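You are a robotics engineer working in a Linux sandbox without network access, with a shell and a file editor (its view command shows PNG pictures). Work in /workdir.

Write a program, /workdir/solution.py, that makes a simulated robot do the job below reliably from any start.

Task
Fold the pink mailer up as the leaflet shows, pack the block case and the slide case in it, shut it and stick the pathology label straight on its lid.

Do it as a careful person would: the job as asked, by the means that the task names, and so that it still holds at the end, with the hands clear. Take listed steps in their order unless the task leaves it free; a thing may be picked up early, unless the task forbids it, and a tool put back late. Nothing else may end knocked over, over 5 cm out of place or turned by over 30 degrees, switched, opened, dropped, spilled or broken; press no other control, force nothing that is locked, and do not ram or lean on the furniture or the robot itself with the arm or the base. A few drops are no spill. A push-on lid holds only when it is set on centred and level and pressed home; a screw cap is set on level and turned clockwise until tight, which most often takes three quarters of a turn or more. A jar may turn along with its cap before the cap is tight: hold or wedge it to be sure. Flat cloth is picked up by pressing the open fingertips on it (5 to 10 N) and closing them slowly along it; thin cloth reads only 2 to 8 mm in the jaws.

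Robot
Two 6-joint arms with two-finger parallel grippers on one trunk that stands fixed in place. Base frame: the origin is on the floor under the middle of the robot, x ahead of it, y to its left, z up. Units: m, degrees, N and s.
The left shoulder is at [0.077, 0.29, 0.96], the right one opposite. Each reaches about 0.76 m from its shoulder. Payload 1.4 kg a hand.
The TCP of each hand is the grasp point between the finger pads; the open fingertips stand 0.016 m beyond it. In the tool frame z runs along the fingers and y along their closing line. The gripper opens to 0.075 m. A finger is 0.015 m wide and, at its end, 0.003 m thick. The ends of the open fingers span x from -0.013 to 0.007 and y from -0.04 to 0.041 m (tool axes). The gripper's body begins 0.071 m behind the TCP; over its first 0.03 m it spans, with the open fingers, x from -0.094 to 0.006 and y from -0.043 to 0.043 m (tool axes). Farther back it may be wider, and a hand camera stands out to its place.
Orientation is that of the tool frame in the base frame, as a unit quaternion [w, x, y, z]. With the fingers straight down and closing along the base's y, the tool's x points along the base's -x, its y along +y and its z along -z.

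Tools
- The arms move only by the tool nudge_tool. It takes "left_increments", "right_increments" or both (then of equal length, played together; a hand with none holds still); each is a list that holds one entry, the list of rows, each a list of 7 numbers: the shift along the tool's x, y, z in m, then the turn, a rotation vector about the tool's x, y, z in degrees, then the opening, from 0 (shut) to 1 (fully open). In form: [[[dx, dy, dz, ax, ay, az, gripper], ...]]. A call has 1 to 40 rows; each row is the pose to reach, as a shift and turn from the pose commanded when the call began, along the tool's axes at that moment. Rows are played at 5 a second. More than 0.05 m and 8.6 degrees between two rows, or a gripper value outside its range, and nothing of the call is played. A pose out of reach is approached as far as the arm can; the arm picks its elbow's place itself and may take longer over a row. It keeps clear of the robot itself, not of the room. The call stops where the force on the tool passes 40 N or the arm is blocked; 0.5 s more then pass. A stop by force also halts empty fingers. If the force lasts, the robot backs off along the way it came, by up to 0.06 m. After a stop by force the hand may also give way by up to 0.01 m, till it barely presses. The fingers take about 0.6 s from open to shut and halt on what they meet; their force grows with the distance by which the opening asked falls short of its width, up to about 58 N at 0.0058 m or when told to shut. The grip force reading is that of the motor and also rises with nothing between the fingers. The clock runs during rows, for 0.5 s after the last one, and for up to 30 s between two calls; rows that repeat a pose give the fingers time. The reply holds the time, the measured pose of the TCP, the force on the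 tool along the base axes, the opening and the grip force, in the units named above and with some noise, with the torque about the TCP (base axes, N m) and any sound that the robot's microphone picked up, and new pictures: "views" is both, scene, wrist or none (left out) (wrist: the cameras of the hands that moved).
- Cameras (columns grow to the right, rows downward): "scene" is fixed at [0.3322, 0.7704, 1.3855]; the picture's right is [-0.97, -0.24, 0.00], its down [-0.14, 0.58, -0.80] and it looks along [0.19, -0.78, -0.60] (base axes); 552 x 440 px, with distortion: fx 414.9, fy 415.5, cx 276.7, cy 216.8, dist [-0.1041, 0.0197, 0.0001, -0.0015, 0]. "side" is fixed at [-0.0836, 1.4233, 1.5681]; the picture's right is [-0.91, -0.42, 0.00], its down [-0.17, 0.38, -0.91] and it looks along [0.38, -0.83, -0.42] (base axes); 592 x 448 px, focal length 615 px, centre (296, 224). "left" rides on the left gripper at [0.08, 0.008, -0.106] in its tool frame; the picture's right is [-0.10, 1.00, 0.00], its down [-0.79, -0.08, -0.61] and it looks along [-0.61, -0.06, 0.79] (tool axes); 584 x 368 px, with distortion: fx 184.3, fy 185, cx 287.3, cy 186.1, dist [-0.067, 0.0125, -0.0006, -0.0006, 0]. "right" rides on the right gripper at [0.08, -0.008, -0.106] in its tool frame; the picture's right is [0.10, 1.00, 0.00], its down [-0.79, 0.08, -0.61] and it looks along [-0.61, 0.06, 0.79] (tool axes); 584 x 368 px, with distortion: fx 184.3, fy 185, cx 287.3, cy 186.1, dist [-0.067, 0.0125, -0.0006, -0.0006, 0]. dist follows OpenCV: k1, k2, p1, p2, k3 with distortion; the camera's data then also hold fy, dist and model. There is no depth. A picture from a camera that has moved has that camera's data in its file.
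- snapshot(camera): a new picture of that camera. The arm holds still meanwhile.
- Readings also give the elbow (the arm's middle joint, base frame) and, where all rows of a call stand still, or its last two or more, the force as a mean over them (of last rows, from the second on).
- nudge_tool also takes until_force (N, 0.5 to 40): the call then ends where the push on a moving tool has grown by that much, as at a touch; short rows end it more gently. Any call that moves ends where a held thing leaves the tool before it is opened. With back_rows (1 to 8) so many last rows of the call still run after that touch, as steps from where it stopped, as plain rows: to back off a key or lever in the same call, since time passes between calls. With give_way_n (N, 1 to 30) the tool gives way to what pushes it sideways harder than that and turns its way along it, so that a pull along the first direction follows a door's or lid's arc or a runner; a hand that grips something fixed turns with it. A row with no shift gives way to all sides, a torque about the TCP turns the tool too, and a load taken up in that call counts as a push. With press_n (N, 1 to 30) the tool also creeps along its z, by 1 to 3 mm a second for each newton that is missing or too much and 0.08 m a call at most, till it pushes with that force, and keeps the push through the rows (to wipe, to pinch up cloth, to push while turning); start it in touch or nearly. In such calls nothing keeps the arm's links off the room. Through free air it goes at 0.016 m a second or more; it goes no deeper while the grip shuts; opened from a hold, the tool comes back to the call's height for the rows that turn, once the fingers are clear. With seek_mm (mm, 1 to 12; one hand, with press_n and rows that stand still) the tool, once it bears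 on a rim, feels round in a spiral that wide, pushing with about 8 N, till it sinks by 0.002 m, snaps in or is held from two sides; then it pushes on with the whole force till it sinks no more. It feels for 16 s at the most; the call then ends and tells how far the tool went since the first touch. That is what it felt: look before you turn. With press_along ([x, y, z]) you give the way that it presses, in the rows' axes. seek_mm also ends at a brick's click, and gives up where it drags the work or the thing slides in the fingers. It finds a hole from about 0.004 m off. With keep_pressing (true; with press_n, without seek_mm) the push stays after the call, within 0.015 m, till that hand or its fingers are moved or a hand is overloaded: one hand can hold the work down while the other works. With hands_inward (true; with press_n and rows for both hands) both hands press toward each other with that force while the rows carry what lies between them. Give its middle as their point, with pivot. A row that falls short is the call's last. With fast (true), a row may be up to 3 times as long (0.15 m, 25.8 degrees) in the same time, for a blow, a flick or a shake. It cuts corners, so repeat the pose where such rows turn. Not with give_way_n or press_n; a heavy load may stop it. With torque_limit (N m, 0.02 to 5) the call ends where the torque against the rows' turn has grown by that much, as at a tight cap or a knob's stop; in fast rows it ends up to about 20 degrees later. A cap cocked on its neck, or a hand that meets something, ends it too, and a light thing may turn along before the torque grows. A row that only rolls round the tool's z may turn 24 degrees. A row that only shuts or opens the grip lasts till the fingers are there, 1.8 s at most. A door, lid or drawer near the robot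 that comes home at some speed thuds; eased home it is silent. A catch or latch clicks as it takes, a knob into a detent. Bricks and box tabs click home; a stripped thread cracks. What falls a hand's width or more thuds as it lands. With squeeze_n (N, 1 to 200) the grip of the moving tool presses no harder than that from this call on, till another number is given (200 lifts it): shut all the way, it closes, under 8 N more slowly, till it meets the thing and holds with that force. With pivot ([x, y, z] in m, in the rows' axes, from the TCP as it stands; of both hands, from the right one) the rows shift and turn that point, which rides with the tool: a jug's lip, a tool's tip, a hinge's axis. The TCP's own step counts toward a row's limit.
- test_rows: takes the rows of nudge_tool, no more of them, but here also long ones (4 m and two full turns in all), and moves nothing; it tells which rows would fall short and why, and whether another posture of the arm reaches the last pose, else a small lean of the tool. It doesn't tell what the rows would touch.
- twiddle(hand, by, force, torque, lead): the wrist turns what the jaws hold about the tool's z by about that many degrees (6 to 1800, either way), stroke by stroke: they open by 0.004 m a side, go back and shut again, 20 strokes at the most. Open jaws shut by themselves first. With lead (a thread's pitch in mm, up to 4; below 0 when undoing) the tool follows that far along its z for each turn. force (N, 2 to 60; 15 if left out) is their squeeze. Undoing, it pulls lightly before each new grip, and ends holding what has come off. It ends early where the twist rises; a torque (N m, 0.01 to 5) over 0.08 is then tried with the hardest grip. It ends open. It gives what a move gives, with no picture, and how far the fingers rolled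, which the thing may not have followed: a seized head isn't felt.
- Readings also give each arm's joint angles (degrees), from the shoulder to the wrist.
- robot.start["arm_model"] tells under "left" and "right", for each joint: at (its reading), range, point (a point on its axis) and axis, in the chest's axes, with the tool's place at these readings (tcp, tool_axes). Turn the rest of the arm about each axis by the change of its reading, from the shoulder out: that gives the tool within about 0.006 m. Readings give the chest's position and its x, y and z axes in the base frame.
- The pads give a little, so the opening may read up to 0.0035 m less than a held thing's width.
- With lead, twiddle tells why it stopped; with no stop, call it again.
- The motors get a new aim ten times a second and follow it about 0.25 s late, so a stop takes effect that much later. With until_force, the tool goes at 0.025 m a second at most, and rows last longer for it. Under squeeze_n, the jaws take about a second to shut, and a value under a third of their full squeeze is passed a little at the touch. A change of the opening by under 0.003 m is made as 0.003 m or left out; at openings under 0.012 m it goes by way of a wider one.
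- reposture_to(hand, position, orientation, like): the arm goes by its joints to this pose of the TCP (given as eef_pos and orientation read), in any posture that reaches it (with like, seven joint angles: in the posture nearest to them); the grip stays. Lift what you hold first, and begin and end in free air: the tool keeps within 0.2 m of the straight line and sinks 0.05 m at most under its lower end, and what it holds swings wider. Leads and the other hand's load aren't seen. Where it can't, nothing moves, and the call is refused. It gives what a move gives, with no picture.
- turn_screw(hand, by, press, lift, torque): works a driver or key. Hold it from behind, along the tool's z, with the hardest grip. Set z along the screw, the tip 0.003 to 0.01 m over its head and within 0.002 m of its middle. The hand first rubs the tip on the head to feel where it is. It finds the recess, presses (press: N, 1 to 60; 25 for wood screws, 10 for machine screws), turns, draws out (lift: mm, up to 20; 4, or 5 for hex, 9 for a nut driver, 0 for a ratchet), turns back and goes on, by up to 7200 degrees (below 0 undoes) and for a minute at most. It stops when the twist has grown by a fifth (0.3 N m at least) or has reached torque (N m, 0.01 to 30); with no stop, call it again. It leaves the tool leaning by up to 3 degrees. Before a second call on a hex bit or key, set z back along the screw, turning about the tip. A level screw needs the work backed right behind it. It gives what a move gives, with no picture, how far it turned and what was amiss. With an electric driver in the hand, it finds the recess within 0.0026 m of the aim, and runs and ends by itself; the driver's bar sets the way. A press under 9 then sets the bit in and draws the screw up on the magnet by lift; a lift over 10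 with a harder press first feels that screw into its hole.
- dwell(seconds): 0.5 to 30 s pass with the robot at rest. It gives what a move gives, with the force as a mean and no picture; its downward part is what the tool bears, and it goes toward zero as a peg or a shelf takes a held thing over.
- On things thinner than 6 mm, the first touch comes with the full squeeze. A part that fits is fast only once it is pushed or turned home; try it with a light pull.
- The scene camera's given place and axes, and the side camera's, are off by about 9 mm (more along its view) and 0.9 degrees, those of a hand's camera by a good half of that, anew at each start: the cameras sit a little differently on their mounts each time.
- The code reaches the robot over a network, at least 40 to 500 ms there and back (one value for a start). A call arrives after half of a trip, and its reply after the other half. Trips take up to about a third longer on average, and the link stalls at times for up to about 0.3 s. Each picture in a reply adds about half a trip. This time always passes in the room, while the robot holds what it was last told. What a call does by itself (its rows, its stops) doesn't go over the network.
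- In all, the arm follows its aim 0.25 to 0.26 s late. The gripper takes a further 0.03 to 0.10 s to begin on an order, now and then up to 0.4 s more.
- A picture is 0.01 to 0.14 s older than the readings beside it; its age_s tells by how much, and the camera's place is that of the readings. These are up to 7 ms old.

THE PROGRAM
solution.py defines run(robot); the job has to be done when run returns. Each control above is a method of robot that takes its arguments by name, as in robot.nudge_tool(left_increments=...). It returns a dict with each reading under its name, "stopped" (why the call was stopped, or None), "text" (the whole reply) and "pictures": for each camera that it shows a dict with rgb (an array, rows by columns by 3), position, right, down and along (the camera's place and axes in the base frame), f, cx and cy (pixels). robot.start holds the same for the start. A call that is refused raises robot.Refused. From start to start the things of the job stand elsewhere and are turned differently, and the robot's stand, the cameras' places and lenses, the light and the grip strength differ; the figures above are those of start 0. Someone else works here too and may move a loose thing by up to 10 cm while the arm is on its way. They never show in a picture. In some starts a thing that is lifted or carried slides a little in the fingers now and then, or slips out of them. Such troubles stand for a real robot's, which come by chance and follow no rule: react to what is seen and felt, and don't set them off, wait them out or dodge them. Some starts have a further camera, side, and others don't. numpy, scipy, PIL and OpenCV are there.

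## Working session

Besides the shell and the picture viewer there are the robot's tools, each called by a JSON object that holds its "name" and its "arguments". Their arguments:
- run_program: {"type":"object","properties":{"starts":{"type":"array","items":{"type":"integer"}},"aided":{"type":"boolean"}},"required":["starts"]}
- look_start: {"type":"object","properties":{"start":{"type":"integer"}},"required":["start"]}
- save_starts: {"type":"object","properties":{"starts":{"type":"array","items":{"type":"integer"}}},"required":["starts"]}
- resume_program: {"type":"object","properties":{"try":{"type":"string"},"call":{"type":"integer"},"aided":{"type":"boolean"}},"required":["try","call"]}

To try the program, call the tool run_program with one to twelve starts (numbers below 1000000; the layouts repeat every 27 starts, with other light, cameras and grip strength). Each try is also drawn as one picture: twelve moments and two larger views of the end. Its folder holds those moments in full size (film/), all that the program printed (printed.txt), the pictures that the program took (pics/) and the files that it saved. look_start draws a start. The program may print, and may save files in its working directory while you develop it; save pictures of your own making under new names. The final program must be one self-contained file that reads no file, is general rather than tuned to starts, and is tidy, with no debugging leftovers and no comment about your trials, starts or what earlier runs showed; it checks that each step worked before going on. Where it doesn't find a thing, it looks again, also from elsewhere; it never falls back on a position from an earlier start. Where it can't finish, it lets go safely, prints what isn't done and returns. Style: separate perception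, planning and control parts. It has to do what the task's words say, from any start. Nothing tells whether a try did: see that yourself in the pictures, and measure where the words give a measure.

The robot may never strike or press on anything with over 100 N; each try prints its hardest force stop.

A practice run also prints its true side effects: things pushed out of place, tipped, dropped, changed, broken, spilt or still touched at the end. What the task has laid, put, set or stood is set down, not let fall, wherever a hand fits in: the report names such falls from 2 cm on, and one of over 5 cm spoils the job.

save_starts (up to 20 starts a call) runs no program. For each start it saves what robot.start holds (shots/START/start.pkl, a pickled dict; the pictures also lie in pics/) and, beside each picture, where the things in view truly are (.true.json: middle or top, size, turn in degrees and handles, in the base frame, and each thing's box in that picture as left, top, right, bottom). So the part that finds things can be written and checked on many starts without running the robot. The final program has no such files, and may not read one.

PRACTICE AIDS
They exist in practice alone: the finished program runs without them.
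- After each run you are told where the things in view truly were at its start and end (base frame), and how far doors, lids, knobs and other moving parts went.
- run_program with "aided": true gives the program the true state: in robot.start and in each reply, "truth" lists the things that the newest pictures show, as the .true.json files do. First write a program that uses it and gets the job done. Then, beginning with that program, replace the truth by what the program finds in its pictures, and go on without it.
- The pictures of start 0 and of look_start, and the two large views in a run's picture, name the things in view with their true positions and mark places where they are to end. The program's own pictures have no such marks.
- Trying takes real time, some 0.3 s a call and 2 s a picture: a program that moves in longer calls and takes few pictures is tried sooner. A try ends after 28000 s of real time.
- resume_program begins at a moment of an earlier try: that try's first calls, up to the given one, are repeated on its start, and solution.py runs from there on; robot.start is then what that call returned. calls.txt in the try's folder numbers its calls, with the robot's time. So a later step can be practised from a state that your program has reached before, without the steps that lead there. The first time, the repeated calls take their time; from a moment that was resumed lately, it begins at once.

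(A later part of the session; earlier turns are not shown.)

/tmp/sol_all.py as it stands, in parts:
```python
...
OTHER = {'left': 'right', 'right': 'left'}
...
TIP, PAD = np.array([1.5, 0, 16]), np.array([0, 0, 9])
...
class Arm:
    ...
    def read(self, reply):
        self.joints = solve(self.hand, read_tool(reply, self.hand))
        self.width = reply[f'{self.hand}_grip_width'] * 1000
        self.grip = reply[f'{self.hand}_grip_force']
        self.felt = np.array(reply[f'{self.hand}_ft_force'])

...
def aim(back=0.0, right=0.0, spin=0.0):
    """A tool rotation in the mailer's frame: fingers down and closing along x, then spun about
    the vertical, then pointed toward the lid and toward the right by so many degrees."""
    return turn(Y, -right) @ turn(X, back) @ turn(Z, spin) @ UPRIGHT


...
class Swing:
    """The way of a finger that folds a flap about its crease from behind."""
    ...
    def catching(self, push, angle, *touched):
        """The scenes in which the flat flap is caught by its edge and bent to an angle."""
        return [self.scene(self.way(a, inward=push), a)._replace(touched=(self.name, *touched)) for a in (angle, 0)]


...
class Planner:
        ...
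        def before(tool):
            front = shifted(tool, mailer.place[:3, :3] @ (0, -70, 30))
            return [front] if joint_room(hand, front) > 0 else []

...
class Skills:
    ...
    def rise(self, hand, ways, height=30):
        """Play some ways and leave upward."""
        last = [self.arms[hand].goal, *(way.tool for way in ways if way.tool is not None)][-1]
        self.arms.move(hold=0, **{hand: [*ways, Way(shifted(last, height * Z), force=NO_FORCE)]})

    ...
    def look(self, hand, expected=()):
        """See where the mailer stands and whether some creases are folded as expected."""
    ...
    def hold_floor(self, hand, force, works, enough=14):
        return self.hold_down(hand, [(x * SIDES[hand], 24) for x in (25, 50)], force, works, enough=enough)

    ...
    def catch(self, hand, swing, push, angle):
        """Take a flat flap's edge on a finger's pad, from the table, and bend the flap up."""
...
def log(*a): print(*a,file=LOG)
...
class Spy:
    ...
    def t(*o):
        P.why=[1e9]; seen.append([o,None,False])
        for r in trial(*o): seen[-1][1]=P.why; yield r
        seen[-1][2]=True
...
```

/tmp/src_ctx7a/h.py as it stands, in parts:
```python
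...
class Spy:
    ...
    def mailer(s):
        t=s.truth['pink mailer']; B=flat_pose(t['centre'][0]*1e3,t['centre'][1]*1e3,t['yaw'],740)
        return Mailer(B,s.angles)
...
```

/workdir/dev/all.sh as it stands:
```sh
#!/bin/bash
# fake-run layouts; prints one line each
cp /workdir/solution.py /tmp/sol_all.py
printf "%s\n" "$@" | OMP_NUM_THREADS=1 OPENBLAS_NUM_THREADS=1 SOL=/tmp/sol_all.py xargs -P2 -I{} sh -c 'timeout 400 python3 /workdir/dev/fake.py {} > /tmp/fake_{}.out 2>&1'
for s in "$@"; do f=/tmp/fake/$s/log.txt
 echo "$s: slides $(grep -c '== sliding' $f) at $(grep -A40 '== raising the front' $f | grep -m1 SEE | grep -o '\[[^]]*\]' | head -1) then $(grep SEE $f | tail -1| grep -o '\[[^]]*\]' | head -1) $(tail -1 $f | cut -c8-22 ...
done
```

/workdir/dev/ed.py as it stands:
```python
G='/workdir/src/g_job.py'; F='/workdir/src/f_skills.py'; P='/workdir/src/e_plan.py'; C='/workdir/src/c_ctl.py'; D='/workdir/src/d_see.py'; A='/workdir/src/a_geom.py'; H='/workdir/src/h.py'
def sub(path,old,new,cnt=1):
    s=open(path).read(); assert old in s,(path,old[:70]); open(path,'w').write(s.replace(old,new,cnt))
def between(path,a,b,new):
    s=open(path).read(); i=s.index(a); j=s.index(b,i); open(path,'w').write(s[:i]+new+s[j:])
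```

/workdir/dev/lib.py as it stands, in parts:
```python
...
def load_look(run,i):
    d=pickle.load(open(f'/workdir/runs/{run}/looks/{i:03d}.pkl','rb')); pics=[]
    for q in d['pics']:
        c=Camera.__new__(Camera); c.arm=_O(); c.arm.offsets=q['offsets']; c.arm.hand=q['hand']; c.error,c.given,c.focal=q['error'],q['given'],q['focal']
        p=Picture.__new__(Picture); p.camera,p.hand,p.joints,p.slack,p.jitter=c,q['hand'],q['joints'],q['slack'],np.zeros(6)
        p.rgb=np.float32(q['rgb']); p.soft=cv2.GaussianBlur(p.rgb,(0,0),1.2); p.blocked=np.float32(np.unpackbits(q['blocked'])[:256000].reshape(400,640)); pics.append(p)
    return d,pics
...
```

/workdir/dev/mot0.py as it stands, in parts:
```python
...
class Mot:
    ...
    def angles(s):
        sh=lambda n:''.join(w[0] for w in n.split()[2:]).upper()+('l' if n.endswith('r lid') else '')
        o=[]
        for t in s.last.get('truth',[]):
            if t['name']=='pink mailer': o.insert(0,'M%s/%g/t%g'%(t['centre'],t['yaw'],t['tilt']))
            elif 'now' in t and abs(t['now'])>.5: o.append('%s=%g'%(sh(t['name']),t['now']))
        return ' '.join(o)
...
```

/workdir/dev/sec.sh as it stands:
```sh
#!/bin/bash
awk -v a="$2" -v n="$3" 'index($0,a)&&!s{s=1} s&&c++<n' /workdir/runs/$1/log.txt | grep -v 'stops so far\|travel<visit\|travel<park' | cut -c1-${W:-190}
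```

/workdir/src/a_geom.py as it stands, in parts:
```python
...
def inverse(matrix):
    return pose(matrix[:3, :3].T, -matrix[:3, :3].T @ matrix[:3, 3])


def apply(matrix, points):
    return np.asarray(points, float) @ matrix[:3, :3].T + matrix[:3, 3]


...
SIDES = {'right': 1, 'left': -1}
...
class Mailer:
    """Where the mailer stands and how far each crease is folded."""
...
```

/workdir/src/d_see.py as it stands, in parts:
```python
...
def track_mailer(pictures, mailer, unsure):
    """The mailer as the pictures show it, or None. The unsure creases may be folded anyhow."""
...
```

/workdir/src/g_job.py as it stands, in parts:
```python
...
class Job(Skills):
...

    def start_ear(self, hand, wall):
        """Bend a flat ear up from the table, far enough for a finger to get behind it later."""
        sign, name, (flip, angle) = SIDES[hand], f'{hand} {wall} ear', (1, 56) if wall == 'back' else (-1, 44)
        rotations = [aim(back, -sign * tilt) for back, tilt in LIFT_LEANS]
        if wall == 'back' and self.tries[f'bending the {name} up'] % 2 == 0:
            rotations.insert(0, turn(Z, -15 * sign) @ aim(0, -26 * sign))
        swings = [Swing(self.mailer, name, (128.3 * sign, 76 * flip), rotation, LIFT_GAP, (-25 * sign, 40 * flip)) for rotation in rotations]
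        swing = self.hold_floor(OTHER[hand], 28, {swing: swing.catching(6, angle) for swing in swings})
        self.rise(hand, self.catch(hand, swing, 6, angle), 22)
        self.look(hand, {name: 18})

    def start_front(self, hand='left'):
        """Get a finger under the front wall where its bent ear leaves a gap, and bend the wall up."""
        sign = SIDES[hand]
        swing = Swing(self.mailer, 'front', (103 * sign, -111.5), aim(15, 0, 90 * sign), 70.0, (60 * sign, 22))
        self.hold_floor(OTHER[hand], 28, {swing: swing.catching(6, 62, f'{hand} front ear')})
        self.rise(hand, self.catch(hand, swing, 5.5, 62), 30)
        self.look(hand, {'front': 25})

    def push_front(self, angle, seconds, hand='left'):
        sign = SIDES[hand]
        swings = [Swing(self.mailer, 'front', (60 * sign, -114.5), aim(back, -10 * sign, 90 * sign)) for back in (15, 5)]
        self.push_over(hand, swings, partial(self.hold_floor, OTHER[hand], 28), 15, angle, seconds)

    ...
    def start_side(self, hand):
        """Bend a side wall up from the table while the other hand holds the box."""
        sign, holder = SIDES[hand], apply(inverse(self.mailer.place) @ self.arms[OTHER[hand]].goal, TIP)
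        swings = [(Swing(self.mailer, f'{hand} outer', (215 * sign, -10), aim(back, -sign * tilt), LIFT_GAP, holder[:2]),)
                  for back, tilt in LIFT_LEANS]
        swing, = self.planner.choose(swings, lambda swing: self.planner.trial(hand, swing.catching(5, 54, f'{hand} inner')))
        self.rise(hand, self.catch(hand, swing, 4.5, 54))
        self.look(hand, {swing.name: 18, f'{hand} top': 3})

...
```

```bash
cd /workdir; dev/sec.sh 084_start107 '== bending the right back ear up' 110 | cut -c1-150 | grep -v "choose\|SEE#" | head -80
```

```text
== bending the right back ear up | call 171 381s
   172 let_up<hold_down L[-45 26 31] e[2.9 0.1 3.3] F[-0 2 -0] w0.0 g39
   173 travel<approach L[-24 23 21] e[0.8 -1.4 0.5] F[-0 1 0] w0.0 g39
   true M(454 69 1|-92 t0) F=86 RFE=95 LFE=93 LBE=98 | err [-2.9 3.7 -2.6]0.8  
   176 hold_down<hold_floor L[-28 19 -3] e[-3.5 -4.6 -5.8] F[0 1 29] w0.0 g39
   177 travel<catch R[119 77 5] e[3.7 -2.2 -3.0] F[0 -1 6] w42.3
   178 catch<start_ear R[102 74 7] e[-7.0 -5.1 1.0] F[6 -2 4] w42.6
   179 catch<start_ear R[102 75 8] e[-7.4 -4.1 -2.5] F[5 0 -1] w42.8
   180 follow<catch R[102 75 12] e[-6.2 -4.3 -5.6] F[6 1 -1] w42.6
   181 follow<catch R[101 75 17] e[-5.3 -4.3 -6.6] F[6 0 -0] w42.6
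   182 follow<catch R[67 61 32] e[-32.1 -18.6 -4.0] F[1 -0 -1] w42.3
   183 follow<catch R[65 57 39] e[-23.7 -21.9 -6.9] F[1 -3 -0] w42.3
   184 rise<start_ear R[112 77 44] e[-2.8 -2.5 -5.6] F[1 -0 -1] w42.3
   true M(454 69 1|-92 t0) F=86 RFE=95 LFE=93 LBE=98 | err [-4.2 5.6 -2.6]1.2  F=-3
== sliding the blank into place | call 186 405s
   187 let_up<slide L[-24 22 24] e[0.4 -1.1 -3.7] F[0 -0 -1] w0.0 g38
   188 travel<slide L[-185 -5 25] e[-1.0 -4.8 -3.5] F[0 0 0] w0.0 g39
   189 travel<slide R[184 -3 24] e[0.5 -3.2 -4.1] F[-0 2 -1] w0.0 g38
   true M(454 69 2|-92 t0) F=86? RFE=95 LFE=93 LBE=98 | err [-2.4 1.3 -2.6]0.8  
   192 slide L[-186 0 4] e[0.1 -2.6 0.8] F[-1 -1 8] w0.0 g39 R[184 2 1] e[1.3 -3.8 -2.1] F[0 -0 6] w0.0 g39
   193 slide L[-168 -14 5] e[-0.6 2.3 2.1] F[-2 2 5] w0.0 g39 R[203 -12 1] e[2.0 -4.1 -1.9] F[-2 2 3] w0.0 g38
   194 slide L[-170 -13 49] e[-2.3 0.9 -1.0] F[-0 -0 -1] w0.0 g39 R[202 -12 45] e[-0.4 -0.1 -0.8] F[1 -2 -2] w0.0 g39
   true M(443 55 2|-92 t0) F=86 RFE=95 LFE=93 LBE=98 | err [-2.3 0.9 -2.6]0.8  
== bending the right back ear up | call 196 420s
   197 travel<approach L[-23 19 21] e[2.0 -4.9 0.3] F[-0 1 0] w0.0 g38
   true M(443 55 2|-92 t0) F=86 RFE=95 LFE=93 LBE=98 | err [-1.7 -0.2 -2.6]1.0  
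   200 hold_down<hold_floor L[-29 18 -5] e[-3.7 -6.1 -7.8] F[-0 -1 28] w0.0 g38
   201 travel<catch R[116 75 6] e[0.7 -4.5 -2.6] F[1 -0 6] w42.3
   202 catch<start_ear R[102 73 6] e[-7.4 -6.0 0.8] F[7 -4 4] w42.6
   203 catch<start_ear R[101 74 8] e[-8.0 -5.3 -2.9] F[6 1 -2] w42.8
   204 follow<catch R[101 74 12] e[-7.0 -5.1 -5.5] F[5 1 -1] w42.8
   205 follow<catch R[100 74 18] e[-5.8 -5.3 -5.5] F[5 1 -1] w42.8
   206 follow<catch R[69 60 33] e[-30.3 -19.1 -3.5] F[-0 -1 -1] w42.3
   207 follow<catch R[65 59 41] e[-23.7 -20.4 -5.1] F[1 -2 -1] w42.3
   208 rise<start_ear R[110 77 46] e[-4.8 -2.7 -4.2] F[-1 -1 -1] w42.3
   true M(443 55 1|-92 t0) F=86 RFE=95 LFE=93 LBE=98 | err [-3.3 3.4 -2.6]1.3  
== bending the right back ear up | call 210 444s
   211 hold_down<hold_floor L[-28 15 -4] e[-3.9 -6.4 -7.2] F[-0 -0 29] w0.0 g39
   212 travel<catch R[118 76 6] e[2.6 -3.3 -2.6] F[1 1 6] w42.3
   213 catch<start_ear R[103 74 6] e[-6.0 -5.2 0.5] F[6 -1 5] w42.6
   214 catch<start_ear R[103 75 8] e[-6.3 -4.6 -2.9] F[5 0 -1] w42.8
   215 follow<catch R[102 75 11] e[-5.6 -4.5 -6.3] F[4 1 -2] w42.8
   216 follow<catch R[101 75 18] e[-4.7 -4.5 -6.1] F[6 1 -1] w42.8
   217 follow<catch R[69 61 33] e[-30.7 -18.3 -3.1] F[1 0 -1] w42.3
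   218 follow<catch R[67 61 41] e[-22.2 -18.9 -5.4] F[2 -2 0] w42.3
   219 rise<start_ear R[111 77 46] e[-3.8 -2.6 -3.6] F[-0 -1 -0] w42.3
   true M(443 55 1|-92 t0) F=86 RFE=95 LFE=93 LBE=98 | err [-3.4 3.8 -2.6]1.4  
== bending the right back ear up | call 221 461s
   222 hold_down<hold_floor L[-28 15 -4] e[-4.1 -6.1 -6.7] F[-0 -1 29] w0.0 g39
   223 travel<catch R[119 83 6] e[1.7 -2.9 -2.5] F[1 -0 6] w42.3
   224 catch<start_ear R[105 82 7] e[-6.2 -4.7 0.7] F[4 -1 4] w42.6
   225 catch<start_ear R[105 83 10] e[-6.5 -3.4 -1.7] F[5 -0 -1] w42.8
   226 follow<catch R[105 82 15] e[-5.8 -4.2 -3.3] F[4 3 -1] w42.8
   227 follow<catch R[104 83 18] e[-4.7 -3.8 -7.2] F[5 1 -1] w42.8
   228 follow<catch R[73 68 33] e[-28.3 -18.5 -4.0] F[1 -0 -1] w42.3
   229 follow<catch R[70 66 38] e[-21.6 -20.4 -9.1] F[1 -2 0] w42.3
   230 rise<start_ear R[113 86 47] e[-4.6 -0.8 -3.8] F[-0 -0 -0] w42.3
   true M(443 55 1|-92 t0) F=86 RFE=95 LFE=93 LBE=98 | err [-4.0 5.0 -2.6]1.3  F=-3
== bending the right back ear up | call 232 480s
   233 hold_down<hold_floor L[-27 14 -3] e[-4.1 -6.0 -6.4] F[0 -1 29] w0.0 g38
   234 travel<catch R[118 75 5] e[2.5 -4.2 -2.8] F[1 1 7] w42.3
   235 catch<start_ear R[104 73 6] e[-5.5 -6.3 0.9] F[7 -3 4] w42.8
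   236 catch<start_ear R[103 74 9] e[-5.8 -5.2 -1.8] F[5 1 -1] w42.8
   237 follow<catch R[103 74 12] e[-5.1 -5.1 -5.5] F[4 0 -2] w42.8
   238 follow<catch R[102 74 18] e[-4.3 -5.4 -5.6] F[4 1 -1] w42.8
   239 follow<catch R[68 61 34] e[-31.5 -18.7 -2.4] F[-0 -1 -2] w42.3
   240 follow<catch R[65 61 42] e[-24.2 -18.9 -4.3] F[1 -2 -0] w42.3
   241 rise<start_ear R[111 77 45] e[-3.6 -2.7 -4.4] F[0 -0 -1] w42.3
   true M(443 55 1|-92 t0) F=86 RFE=95 LFE=93 LBE=98 | err [-3.7 4.4 -2.6]1.5  
== bending the right back ear up | call 243 497s
   244 hold_down<hold_floor L[-27 15 -3] e[-4.0 -5.8 -6.2] F[0 -1 28] w0.0 g38
   245 travel<catch R[120 84 7] e[2.4 -2.2 -1.6] F[0 0 5] w42.3
   246 catch<start_ear R[105 81 7] e[-6.1 -5.5 -0.3] F[6 0 4] w42.6
   247 catch<start_ear R[105 82 13] e[-6.8 -4.6 0.3] F[5 1 -1] w42.8
   248 follow<catch R[105 82 14] e[-5.7 -4.3 -4.7] F[6 0 -1] w42.6
   249 follow<catch R[104 82 18] e[-4.9 -4.5 -7.6] F[5 0 -0] w42.8
   250 follow<catch R[73 68 34] e[-29.0 -18.9 -4.3] F[-1 0 -1] w42.3
   251 follow<catch R[70 66 41] e[-21.5 -20.5 -7.4] F[1 -3 -1] w42.3
   252 rise<start_ear R[115 84 47] e[-2.9 -2.4 -4.1] F[1 -1 -0] w42.3
   true M(443 55 1|-92 t0) F=86 RFE=95 LFE=93 LBE=98 | err [-4.1 5.1 -2.6]1.4  F=-3
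```

```bash
cd /workdir; dev/sec.sh 084_start95 '== packing the block' 100 | cut -c1-170 | grep -v "choose\|SEE#\|true M" | head -75
```

```text
== packing the block case | call 285 681s
   287 travel<hover R[262 144 59] e[-0.3 -2.4 0.6] F[-0 -3 0] w75.1
 THING#38 block case 0.38 [550.7 -228.5 743.8]-83.2 err[-12.7 9.9 -4.2]1.8
   289 pack R[260 142 14] e[1.6 -0.5 2.2] F[0 -1 3] w66.1
   290 settle<pack R[257 142 14] e[-1.0 -0.5 2.1] F[1 -0 3] w66.1
   >> 292 stopped in row 4 (right hand): the held thing left the tool; the commanded pose is now the measured one
   293 pack R[255 145 61] e[-1.5 -1.3 -2.8] F[0 2 -2] w11.6
 FAILURE the block case is not in the hand check_hold<pack
   295 pack R[257 125 146] e[-0.2 -2.1 -2.9] F[1 -0 -2] w60.0
== packing the block case | call 305 725s
 LIES#40 block case False
 LIES#41 block case False
 LIES#42 block case False
 LIES#43 block case False
 THING#44 block case 0.35 [561.4 -238.8 744.7]-87.9 err[-12.0 12.6 -3.3]1.1
 FAILURE the block case lies too close to something plan_grip<hover<pack
   316 travel<drag_free R[263 149 25] e[1.5 -3.1 -1.3] F[-0 -3 7] w0.0 g42
   317 rise<drag_free R[312 147 76] e[1.1 3.9 0.2] F[1 1 -1] w0.0 g42
 THING#45 block case 0.85 [555.8 -284.0 743.9]-88.7 err[-11.0 10.8 -4.1]1.3
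== packing the block case | call 318 755s
   320 travel<hover R[317 146 56] e[3.6 -0.3 -0.7] F[-0 0 1] w74.8
 THING#46 block case 0.38 [555.0 -282.5 743.5]-89.1 err[-12.5 10.0 -4.5]0.9
   322 pack R[313 147 13] e[1.1 0.8 2.1] F[1 2 1] w74.8
   324 pack R[312 145 54] e[0.1 0.3 -5.7] F[-0 -0 -1] w48.4 g21
   325 travel<pack R[22 -31 95] e[0.0 -4.7 -3.3] F[0 0 0] w48.1 g21
 HELD#48 block case 0.64 [-3.2 -3.2 -0.4]7.2
   329 pack R[26 -3 18] e[2.4 -0.3 -2.1] F[-0 -1 1] w48.1 g21
   330 pack R[28 1 8] e[3.8 -1.1 -1.5] F[0 -2 6] w48.1 g26
   332 pack R[23 -15 93] e[-1.1 2.0 -1.3] F[1 -0 -1] w60.0
 LIES#49 block case True
== packing the slide case | call 334 790s
   336 travel<hover R[270 71 55] e[0.3 0.1 -1.9] F[0 0 0] w75.1
 THING#50 slide case 0.13 [540.6 -213.4 742.3]-82.1 err[-13.7 -5.1 -5.7]-2.1
   338 travel<hover R[242 130 56] e[0.4 0.1 0.9] F[0 -4 -1] w75.1
 THING#51 slide case 0.11 [563.0 -209.9 744.5]-78.1 err[-12.3 10.5 -3.5]0.9
   340 travel<drag_free R[234 149 23] e[2.5 -1.8 -0.9] F[0 -4 6] w0.0 g43
   341 rise<drag_free R[248 108 73] e[-0.9 4.5 -0.3] F[1 -1 -1] w0.0 g43
 THING#52 slide case 0.46 [553.9 -214.6 758.5]-84.2 err[-8.8 25.0 3.5]-5.2
== packing the slide case | call 342 813s
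   344 travel<hover R[248 134 57] e[3.8 0.4 1.5] F[1 -4 0] w75.1
 THING#53 slide case 0.85 [548.4 -212.9 758.6]-77.7 err[-11.5 20.0 3.6]1.3
   346 pack R[242 132 12] e[-1.5 2.6 1.5] F[1 0 0] w51.9
   347 settle<pack R[244 128 10] e[0.4 -0.8 -0.3] F[-0 -0 0] w51.9
   349 pack R[244 126 53] e[0.3 0.7 -5.1] F[0 -1 -0] w17.4 g21
   350 travel<pack R[-28 -27 92] e[6.0 0.3 -5.7] F[2 -2 -0] w17.4 g21
 HELD#55 slide case 0.65 [-2.2 2.0 4.2]0.0
   354 pack R[-26 -3 15] e[3.5 0.4 -1.3] F[-1 0 0] w17.4 g22
   355 pack R[-25 8 7] e[4.8 -1.6 0.4] F[1 -2 6] w17.4 g22
   357 pack R[-30 -16 90] e[-0.7 0.9 -1.6] F[0 -0 -0] w29.6
 LIES#56 slide case True
== folding the tuck flap | call 359 852s
   361 travel<approach L[-41 -51 85] e[-1.0 -1.0 -1.8] F[-0 -0 0] w26.4
   364 hold_wall<start_tuck L[-42 -49 46] e[-2.0 0.1 -1.4] F[0 -0 1] w26.4
   365 hold_wall<start_tuck L[-42 -50 45] e[-2.3 -0.8 -2.6] F[1 1 9] w2.6 g55
   366 travel<start_tuck R[47 59 188] e[-0.4 -0.6 0.8] F[1 0 1] w29.6
   367 start_tuck R[48 61 187] e[0.3 1.0 0.5] F[1 1 1] w2.0 g55
   368 start_tuck R[50 59 167] e[2.3 6.4 -0.1] F[-1 -2 2] w2.0 g54
   370 start_tuck R[93 42 190] e[1.7 5.6 2.6] F[-0 1 -0] w24.1
```

```bash
cd /workdir; dev/sec.sh 084_start107 '== bending the right back ear up | call 254' 14 | cut -c1-150; grep -A1 '== bending the right back ear up' runs/084_start107/log.txt | grep choose | cut -c1-140; grep -n "LIFT_" src/[a-e]*.py; for r in runs/08[0134]_*; do echo -n "$(basename $r | sed 's/_start/:/')=$(grep -c '== bending a front ear' $r/log.txt)/$(grep -c '== bending the left back' $r/log.txt)/$(grep -c '== bending the right back' $r/log.txt) "; done
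```

```text
== bending the right back ear up | call 254 516s
   choose 15 fit_beside<hold_down<hold_floor 145 [] [136. 173.  20. 398.  62.  15.  25. 186. 185. 197. 190.]
   255 hold_down<hold_floor L[-27 14 -3] e[-4.0 -5.8 -6.1] F[0 -1 28] w0.0 g39
   256 travel<catch R[118 73 5] e[2.7 -5.6 -2.9] F[0 -2 6] w42.3
   257 catch<start_ear R[103 71 6] e[-5.7 -7.8 0.8] F[6 -2 5] w42.8
   258 catch<start_ear R[103 72 9] e[-6.2 -6.9 -1.0] F[5 1 -1] w42.8
   259 follow<catch R[103 72 11] e[-5.2 -7.0 -6.1] F[5 1 -0] w42.8
   260 follow<catch R[102 72 16] e[-3.8 -7.0 -7.6] F[5 -0 -0] w42.8
   261 follow<catch R[98 73 28] e[-1.2 -6.9 -7.9] F[6 0 -0] w42.8
   262 follow<catch R[91 72 38] e[2.3 -7.3 -8.0] F[7 -0 2] w42.8
   263 rise<start_ear R[115 80 45] e[-0.2 0.3 -4.5] F[-0 -1 -0] w42.3
 SEE#37 0.76 1s [447.9 58.9 -90.5] moved[0.0 -0.3 0.0]0.1 F=83 RFE=92 RBE=17 LFE=93 LBE=96
   true M(443 55 1|-92 t0) F=86 RFE=95 RBE=18 LFE=93 LBE=98 | err [-4.1 4.8 -2.6]1.5  F=-3
   choose 16 fit_beside<hold_down<hold_floor 152 [] [127. 185.  20. 409.  62.  16.  23. 201. 199. 209. 200.]
   choose 16 fit_beside<hold_down<hold_floor 223 [] [137. 170.  20. 396.  62.  16.  23. 185. 182. 196. 186.]
   choose 16 fit_beside<hold_down<hold_floor 145 [] [137. 171.  20. 397.  62.  16.  24. 185. 184. 196. 189.]
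   choose 16 fit_beside<hold_down<hold_floor 1 [] [137. 172.  20.  50.  62.  16.  24. 185. 184. 197. 189.]
   choose 16 fit_beside<hold_down<hold_floor 145 [] [135. 173.  20.  50.  62.  16.  24. 186. 185. 197. 189.]
   choose 15 fit_beside<hold_down<hold_floor 1 [] [136. 172.  20. 398.  62.  15.  25. 186. 184. 197. 189.]
   choose 15 fit_beside<hold_down<hold_floor 145 [] [136. 173.  20. 398.  62.  15.  25. 186. 185. 197. 190.]
src/e_plan.py:9:LIFT_LEANS = ((0, 12), (0, 22), (12, 22), (20, 26))
src/e_plan.py:10:LIFT_GAP = 42.0
```

```bash
cd /workdir; dev/sec.sh 084_start107 '== making the back and right' 175 | cut -c1-150 | grep -v "choose\|SEE#" | sed 's/ L\[.*$//' | awk 'NR>14' | head -75
```

```text
   292 raise_back<close_right
   294 raise_back<close_right
   295 raise_back<close_right
   296 raise_back<close_right
   297 raise_back<close_right
   298 let_go<close_right R[121 1 41] e[-2.9 2.5 0.2] F[-1 2 -0] w0.0 g39
   true M(444 55 2|-92 t0) F=87 B=89 RFE=95 RBE=95? LFE=93 LBE=76 | err [-1.2 -0.7 -2.6]1.3  RFE=-3
   301 travel<catch R[204 -12 1] e[3.1 -1.8 -3.4] F[0 1 6] w42.3
   302 catch<start_side R[190 -10 2] e[-5.0 0.4 0.6] F[6 -4 5] w42.8
   303 catch<start_side R[189 -9 14] e[-4.9 0.8 -1.2] F[3 -1 -0] w42.6
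   304 follow<catch R[186 -9 31] e[-5.4 0.6 -1.7] F[4 -0 -0] w42.6
   305 follow<catch R[178 -9 48] e[-7.1 0.8 -2.6] F[1 -0 -1] w42.3
   306 follow<catch R[148 -5 80] e[-19.8 5.3 -2.2] F[1 1 -2] w42.3
   307 follow<catch R[124 -4 106] e[-17.2 5.7 -2.2] F[1 -2 0] w42.3
   308 rise<start_side R[196 -10 86] e[-4.4 0.1 -0.2] F[0 -0 -0] w42.3
   true M(444 55 2|-93 t0) F=87 B=90 RFE=95 RBE=95 LFE=93 LBE=77 | err [-2.6 -1.6 -2.6]2.1  F=4 RBE=-3
   311 travel<catch R[202 -13 1] e[1.5 -2.8 -3.4] F[1 0 6] w42.3
   312 catch<start_side R[190 -11 2] e[-4.1 -1.2 0.5] F[6 -4 4] w42.8
   313 catch<start_side R[190 -11 13] e[-4.2 -1.1 -2.1] F[5 -1 -1] w42.8
   314 follow<catch R[187 -11 30] e[-4.4 -1.4 -2.5] F[3 -1 -1] w42.6
   315 follow<catch R[174 -8 49] e[-11.0 2.0 -1.0] F[1 -0 -1] w42.3
   316 follow<catch R[148 -5 79] e[-19.9 5.5 -3.2] F[-0 -1 -1] w42.3
   317 follow<catch R[124 -6 104] e[-17.4 4.4 -3.8] F[2 -3 -1] w42.3
   318 rise<start_side R[196 -9 86] e[-4.6 0.9 0.3] F[-0 -1 -1] w42.3
   true M(445 56 2|-93 t0) F=87 B=90 RFE=95 RBE=95 LFE=93 LBE=77 | err [-2.0 -2.5 -2.6]1.7  F=5 RBE=-3
   321 travel<catch R[201 -13 1] e[0.9 -3.3 -3.2] F[-0 0 5] w42.3
   322 catch<start_side R[190 -12 2] e[-4.2 -1.7 0.3] F[6 -4 5] w42.8
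   323 catch<start_side R[190 -12 13] e[-4.0 -1.7 -1.8] F[3 -2 -0] w42.6
   324 follow<catch R[187 -12 31] e[-4.0 -1.5 -2.6] F[4 -2 0] w42.6
   325 follow<catch R[164 -2 53] e[-21.4 8.5 2.1] F[1 -0 -1] w42.3
   326 follow<catch R[147 -5 80] e[-20.1 5.1 -2.6] F[-0 0 -1] w42.3
   327 follow<catch
   328 rise<start_side R[197 -11 87] e[-3.5 -0.7 0.5] F[-1 -0 -0] w42.3
   true M(445 56 2|-93 t0) F=87 B=90 RFE=95 RBE=95 LFE=93 LBE=77 | err [-2.6 -2.7 -2.6]1.6  F=5 RBE=-3
   331 travel<catch R[202 -13 1] e[1.1 -3.5 -3.4] F[-0 0 5] w42.3
   332 catch<start_side R[191 -12 2] e[-3.6 -1.9 0.7] F[5 -5 4] w42.8
   333 catch<start_side R[190 -12 13] e[-4.1 -1.7 -1.4] F[3 1 -1] w42.6
   334 follow<catch R[187 -11 31] e[-4.0 -1.5 -2.2] F[3 -1 -1] w42.6
   335 follow<catch R[165 -7 51] e[-20.1 2.9 0.7] F[-0 -1 -1] w42.3
   336 follow<catch R[147 -4 80] e[-20.1 5.5 -2.1] F[-0 1 -1] w42.3
   337 follow<catch R[124 -5 105] e[-17.8 4.6 -3.0] F[1 -3 -1] w42.3
   338 rise<start_side R[197 -9 84] e[-3.9 0.8 -1.7] F[-0 -0 -1] w42.3
   true M(445 56 2|-93 t0) F=87 B=91 RFE=95 RBE=95 LFE=93 LBE=78 | err [-2.7 -2.3 -2.6]1.4  F=5 RBE=-3
   341 travel<catch R[202 -13 1] e[1.8 -3.3 -3.3] F[-0 0 5] w42.3
   342 catch<start_side R[190 -11 1] e[-4.0 -1.3 0.3] F[6 -3 4] w42.8
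   343 catch<start_side R[190 -12 13] e[-4.2 -1.6 -1.5] F[3 -1 -1] w42.6
   344 follow<catch R[187 -11 32] e[-4.1 -1.0 -1.4] F[3 -2 0] w42.6
   345 follow<catch R[165 -5 51] e[-20.4 4.5 0.5] F[1 -0 -1] w42.3
   346 follow<catch R[147 -5 80] e[-20.6 5.1 -2.7] F[1 -1 -1] w42.3
   347 follow<catch R[125 -8 101] e[-16.3 2.4 -7.0] F[2 -3 -1] w42.3
   348 rise<start_side R[195 -8 86] e[-5.1 2.2 -0.2] F[0 -1 0] w42.3
   true M(445 57 2|-93 t0) F=87 B=91 RFE=95 RBE=95 LFE=93 LBE=78 | err [-1.9 -1.9 -2.6]1.3  F=5 RBE=-3
   351 travel<catch R[202 -13 1] e[1.8 -2.9 -3.4] F[0 -1 5] w42.3
   352 catch<start_side R[190 -11 2] e[-4.0 -1.1 0.6] F[7 -3 4] w42.8
   353 catch<start_side R[190 -11 14] e[-3.9 -0.8 -1.1] F[4 -0 0] w42.6
   354 follow<catch R[187 -11 30] e[-4.0 -0.6 -2.8] F[3 -2 -2] w42.6
   355 follow<catch R[165 -6 51] e[-20.1 4.4 0.9] F[-0 -1 -2] w42.3
   356 follow<catch R[148 -5 81] e[-19.6 4.5 -1.7] F[1 -0 -1] w42.3
   357 follow<catch R[123 -4 106] e[-18.5 6.2 -2.4] F[0 -2 -1] w42.3
   358 rise<start_side R[197 -12 85] e[-3.8 -1.7 -0.8] F[0 0 -0] w42.3
   true M(445 57 2|-93 t0) F=87 B=91 RFE=95 RBE=95 LFE=93 LBE=78 | err [-2.0 -2.1 -2.6]1.1  F=5 RBE=-3
   361 travel<catch R[202 -15 1] e[1.8 -4.7 -3.3] F[-1 0 5] w42.3
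   362 catch<start_side R[190 -12 2] e[-4.0 -2.3 0.4] F[6 -5 5] w42.8
   363 catch<start_side R[190 -12 13] e[-3.8 -1.7 -2.0] F[4 -0 -1] w42.6
   364 follow<catch R[187 -11 31] e[-3.7 -1.0 -2.5] F[3 -0 -1] w42.6
   365 follow<catch R[169 -8 51] e[-16.7 1.5 0.3] F[-0 -1 -0] w42.3
   366 follow<catch R[146 -3 82] e[-21.4 6.8 -0.6] F[-0 1 -1] w42.3
   367 follow<catch R[124 -6 104] e[-16.9 3.8 -3.8] F[1 -3 1] w42.3
   368 rise<start_side R[197 -10 86] e[-3.8 0.2 -0.4] F[-1 -0 -1] w42.3
   true M(446 57 2|-93 t0) F=87 B=91 RFE=95 RBE=95 LFE=93 LBE=78 | err [-2.1 -2.6 -2.6]1.1  F=5 RBE=-3
   371 travel<catch R[203 -13 1] e[2.3 -2.7 -3.3] F[0 1 6] w42.3
   372 catch<start_side R[191 -11 2] e[-3.8 -1.4 0.5] F[6 -4 4] w42.8
   373 catch<start_side R[190 -11 13] e[-3.8 -1.4 -1.6] F[3 -2 -1] w42.6
   374 follow<catch R[187 -11 31] e[-4.4 -0.8 -1.7] F[4 -1 -0] w42.6
   375 follow<catch R[166 -6 52] e[-19.4 4.1 1.5] F[-0 0 -1] w42.3
```

```bash
cd /workdir; grep -n "ear" src/a_geom.py | cut -c1-220; cat > /tmp/e.py <<'E'
exec(open('/workdir/dev/ed.py').read())
sub(G,'''    def start_ear(self, hand, wall):''','''    def harder(self, flap):
        """By how many newtons to push harder on the edge of a flap, if that has slipped from the finger before."""
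        self.tries[flap] += 1
        return 1.2 * min(self.tries[flap] - 1, 2)

    def holding_spot(self, hand):
        return apply(inverse(self.mailer.place) @ self.arms[hand].goal, TIP)[:2]

    def start_ear(self, hand, wall):''')
sub(G,"self.catch(hand, swing, 6, angle), 22)","self.catch(hand, swing, 6.4 + self.harder(name), angle), 22)")
between(G,'''        sign = SIDES[hand]
        swing = Swing(self.mailer, 'front', (103''','''    def push_front''','''        sign, ear = SIDES[hand], f'{hand} front ear'
        spot = np.interp(self.mailer.angles[ear], (20, 45), (102, 91)) * sign, -111.5
        swing = partial(Swing, name='front', spot=spot, rotation=aim(15, 0, 90 * sign), gap=70.0)
        self.hold_floor(OTHER[hand], 28, {None: swing(self.mailer, anchor=(60 * sign, 22)).catching(6, 62, ear)})
        anchor = self.holding_spot(OTHER[hand]) + (85 * sign, 0)
        self.rise(hand, self.catch(hand, swing(self.mailer, anchor=anchor), 5.5, 62), 30)
        self.look(hand, {'front': 25, ear: self.mailer.angles[ear] + 8})

''')
sub(G,'''        sign, holder = SIDES[hand], apply(inverse(self.mailer.place) @ self.arms[OTHER[hand]].goal, TIP)
''','''        sign, holder = SIDES[hand], self.holding_spot(OTHER[hand])
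''')
sub(G,"LIFT_GAP, holder[:2]),)","LIFT_GAP, holder),)")
sub(G,"self.catch(hand, swing, 4.5, 54))","self.catch(hand, swing, 4.5 + 0.8 * self.harder(swing.name), 54))")
E
python3 /tmp/e.py; cat > dev/t4.py <<'E'
exec(open('/workdir/dev/lib.py').read())
import re
for r in sorted(glob.glob('runs/'+sys.argv[1])):
    out=[]; step=''; last=None
    L=open(r+'/log.txt').read().split('\n')
    for i,l in enumerate(L):
        if l.startswith('=='): step=l
        m=re.search(r'SEE#(\d+)',l)
        if not m or 'bending the front wall' not in step: continue
        d,p=load_look(r[5:],int(m.group(1)))
        if 'front' not in d['unsure']: continue
        a=dict(d['angles']); a['left front ear']+=8
        s=track_mailer(p,Mailer(d['place'],a),['front','left front ear']); t=d['true_angles']; o=d['seen'][1]
        out.append('F %.0f>%.0f (%.0f) E %.0f>%.0f (%.0f)'%(o['front'],s.angles['front'],t['front'],o['left front ear'],s.angles['left front ear'],t['left front ear']))
        if len(out)>2: break
    print(r[11:],' | '.join(out),flush=True,end=' ;; ')
E
(python3 dev/t4.py '084_*' > /tmp/a.txt 2>&1 &  python3 dev/t4.py '083_*' > /tmp/b.txt 2>&1; wait); cat /tmp/a.txt /tmp/b.txt
```

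```text
31:    """No way of doing a step keeps clear of the things around."""
144:            add(f'{side} {wall} ear', wall, (80, 83), (1, 0),
197:        return name.endswith(('ear', 'tuck')) and abs(self.frames()[PANELS[name].parent][2, 2]) < 0.9
art107 F 16>16 (17) E 19>19 (22) ;; art81 F 1>1 (0) E 15>15 (17) | F 26>26 (26) E 18>18 (18) ;; art84 F 19>19 (19) E 29>29 (33) ;; art88 F 18>18 (19) E 20>20 (21) ;; art90 F 8>7 (6) E 18>47 (49) | F 5>5 (5) E 19>49 (51) | F 7>5 (4) E 19>52 (54) ;; art92 F 22>22 (22) E 29>29 (30) ;; art93 F 25>25 (25) E 25>28 (29) ;; art94 F 24>24 (24) E 18>18 (18) ;; art95 F 24>24 (24) E 22>22 (23) ;; art96 F 23>23 (23) E 19>19 (20) ;; art97 F 23>23 (23) E 16>16 (17) ;; art99 F 17>18 (18) E 22>25 (26) ;; art55 F 23>23 (23) E 24>24 (25) ;; art56 F 17>17 (18) E 27>27 (30) ;; art57 F 20>20 (19) E 32>32 (33) ;; art58 F 27>27 (27) E 28>30 (31) ;; art59 F 26>26 (26) E 20>20 (21) ;; art60 F 25>25 (25) E 18>20 (21) ;; art61 F 22>22 (22) E 15>17 (17) ;; art62 F 22>22 (22) E 22>22 (23) ;; art64 F 24>24 (23) E 23>23 (24) ;; art73 F 21>19 (20) E 18>19 (22) ;; art79 F 21>21 (21) E 27>29 (29) ;; art80 F 18>18 (18) E 22>22 (23) ;; 
```

```bash
cd /workdir; cat > /tmp/e.py <<'E'
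exec(open('/workdir/dev/ed.py').read())
sub(G,"(20, 45), (102, 91))","(20, 45, 80), (102, 91, 84))")
E
python3 /tmp/e.py; ./mk dev/m0.py; dev/all.sh 3 2 7 1 26 9 2>&1 | tail -14 | cut -c1-200; mkdir -p bak/085; cp src/*.py bak/085/
```

```text
3: slides 2 at [413.0 185.0 -90.0] then [410.0 55.0 -90.0] call 317 849s N   0!
2: slides 2 at [413.0 200.0 -90.0] then [410.0 70.0 -90.0] call 314 836s N   0!
7: slides 2 at [413.0 165.0 -90.0] then [410.0 50.0 -90.0] call 317 836s N   0!
1: slides 2 at [433.0 45.0 -90.0] then [433.0 45.0 -90.0] call 319 842s N   0!
26: slides 4 at [443.0 60.0 -90.0] then [445.0 20.0 -90.0] call 329 864s N   0!
9: slides 4 at [443.0 110.0 -90.0] then [440.0 20.0 -90.0] call 329 870s N   0!
```

```bash
cd /workdir; grep -h "THING#[0-9] \|CAL#" runs/077_start9/log.txt runs/084_start90/log.txt | cut -c1-110; grep -n "def working_room" -B22 -A48 src/e_plan.py; cat dev/rt.py
```

```text
 CAL#0 6/6 [478.2 248.3 -56.6]err[-5.9 -3.2 -0.8]1.4 strain[1.0 0.9 0.5 0.5 0.4 0.6] [-0.8 0.1 -0.3 2.4 -0.4 0
 THING#1 block case 0.18 [642.6 -119.2 746.9]-97.0 err[-8.5 4.5 -1.1]1.0
 THING#2 slide case 0.23 [572.1 -108.4 747.1]-95.7 err[-9.5 5.8 -0.9]2.3
 THING#3 label 0.00 [741.3 -131.5 825.4]-96.0 err[-10.2 3.9 2.4]2.0
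 CAL#8 7/7 [506.3 210.7 -87.7]err[-11.7 -7.7 -2.6]2.3 strain[1.3 1.7 1.9 1.8 1.4 1.8 1.8] [-1.9 0.3 0.3 2.3 -0
 THING#9 block case 0.14 [641.0 -110.8 745.0]-96.5 err[-16.6 1.7 -3.0]1.5
 CAL#0 6/6 [478.3 247.9 -56.6]err[-5.5 -3.3 -1.2]1.4 strain[1.0 0.9 0.3 0.5 0.7 0.5] [-0.7 0.2 -0.3 2.4 -0.3 0
 THING#1 block case 0.38 [643.2 -120.2 746.6]-96.7 err[-7.6 5.2 -1.4]1.3
 THING#2 slide case 0.32 [575.1 -112.1 746.5]-95.6 err[-6.2 9.3 -1.5]2.4
 THING#3 label 0.28 [742.6 -130.1 824.0]-96.0 err[-11.7 5.0 1.0]2.0
 CAL#8 7/7 [505.8 215.8 -87.4]err[-11.9 -7.0 -2.7]1.6 strain[1.8 1.3 1.6 1.9 1.5 1.7 1.9] [-1.9 0.3 0.3 2.2 -0
 THING#9 block case 0.38 [641.0 -110.8 744.8]-96.5 err[-16.5 1.7 -3.2]1.5
79-    """Where a crease comes to rest after a short fold to an angle."""
80-    return 0.55 * (angle - 11)
81-
82-
83-def footprint(mailer):
84-    """Points along the edges of the card that lies low, in the mailer's frame."""
85-    points = np.vstack([apply(frame, np.pad(sheet.points[::4], ((0, 0), (0, 1))))
86-                        for frame, sheet, _ in mailer_faces(Mailer(pose(), mailer.angles))])
87-    return points[points[:, 2] < 60]
88-
89-
90-def placed(points, places):
91-    """Where points lie on the table for each (x, y, yaw)."""
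92-    places = np.asarray(places, float)[..., None]
93-    spots = (points[:, 0] + 1j * points[:, 1]) * np.exp(1j * np.radians(places[..., 2, :]))
94-    return np.stack([spots.real + places[..., 0, :], spots.imag + places[..., 1, :]], -1)
95-
96-
97-def place_of(mailer):
98-    return np.r_[mailer.place[:2, 3], yaw_of(mailer.place)]
99-
100-
101:def working_room(table, mailer, places):
102-    """For each place, the room that is left for the mailer and for the fingers that lift its flaps."""
103-    landings = [(0, -130 if mailer.angles['front'] < 25 else -60, 0)]
104-    landings += [(228 * sign, -15, 0) for side, sign in SIDES.items() if mailer.angles[f'{side} outer'] < 45]
105-    landings += [(140 * sign, 76, 0) for side, sign in SIDES.items() if mailer.angles[f'{side} back ear'] < 10]
106-    clear = table.clearance(placed(np.vstack([footprint(mailer), landings]), places)).min(-1) - 5
107-    return np.minimum(clear, table.inside(placed(np.array(landings), places)).min(-1))
108-
109-
110-def working_place(table, mailer):
111-    """The place nearest to the arms' middle that has room to work, or else the roomiest."""
112-    wished = BOX_PLACE if mailer.angles['left outer'] > 80 else BLANK_PLACE
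113-    places = np.array(list(product(wished[0] + np.arange(0, 160, 5), wished[1] + np.arange(0, 240, 5), [SQUARE])))
114-    lack = np.maximum(8 - working_room(table, mailer, places), 0)
115-    return places[np.argmin(np.linalg.norm(places[:, :2] - wished, axis=1) + 20 * lack)]
116-
117-
118-def next_stop(table, mailer, target):
119-    """The first stop on a way that slides and turns the blank to a target, clear of other things."""
120-    start, points, balance = place_of(mailer), footprint(mailer), np.array([[0, 45.0]])
121-    clear = min(12, table.clearance(placed(points, start)).min())
122-    inside = min(60, table.inside(placed(balance, start)).min())
123-    short = wrap(target[2] - start[2])
124-    ways = [np.array([start, (*target[:2], start[2] + short)])]
125-    for swing, x, y, shares in product((short, short - np.copysign(360, short)), range(340, 560, 20), range(-20, 360, 20),
126-                                       ((0, 1), (0.5, 0.5))):
127-        ways.append(np.array([start, *((x, y, start[2] + share * swing) for share in shares), (*target[:2], start[2] + swing)]))
128-
129-    def lengths(way):
130-        return np.linalg.norm(np.diff(way, axis=0) * (1, 1, 2.5), axis=1)
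131-
132-    def cost(way):
133-        places = np.vstack([np.linspace(a, b, int(length / 20) + 2) for a, b, length in zip(way, way[1:], lengths(way))])
134-        lack = max(clear - table.clearance(placed(points, places)).min(), inside - table.inside(placed(balance, places)).min(), 0)
135-        return lengths(way).sum() + 50 * (lengths(way) > 12).sum() + 60 * lack
136-
137-    way = min(ways, key=cost)
138-    return next((stop for stop, length in zip(way[1:], lengths(way)) if length > 12), way[-1])
139-
140-
141-class Swing:
142-    """The way of a finger that folds a flap about its crease from behind."""
143-
144-    def __init__(self, mailer, name, spot, rotation, gap=0.0, anchor=None, sway=0.0):
145-        parent, hinge, outward, _ = PANELS[name]
146-        frame = mailer.frames()[parent]
147-        self.mailer, self.name, self.gap, self.sway = mailer, name, gap, sway
148-        self.rotation = mailer.place[:3, :3] @ rotation
149-        self.outward, self.up = frame[:3, :3] @ outward, frame[:3, 2]
exec(open('/workdir/dev/lib.py').read())
def job_from(path):
    d=pickle.load(open('/workdir/runs/'+path+'.pkl','rb')); job=Job(_R(pickle.load(open('/workdir/shots/0/start.pkl','rb'))))
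    job.mailer=Mailer(*d['mailer']); job.table=Table.__new__(Table); job.table.__dict__=d['table']; job.things=d['things']; job.done=d['done']; job.planner.obstacles=d['obstacles']
    for h in HANDS: job.arms[h].__dict__.update(d['arms'][h])
    return job
```

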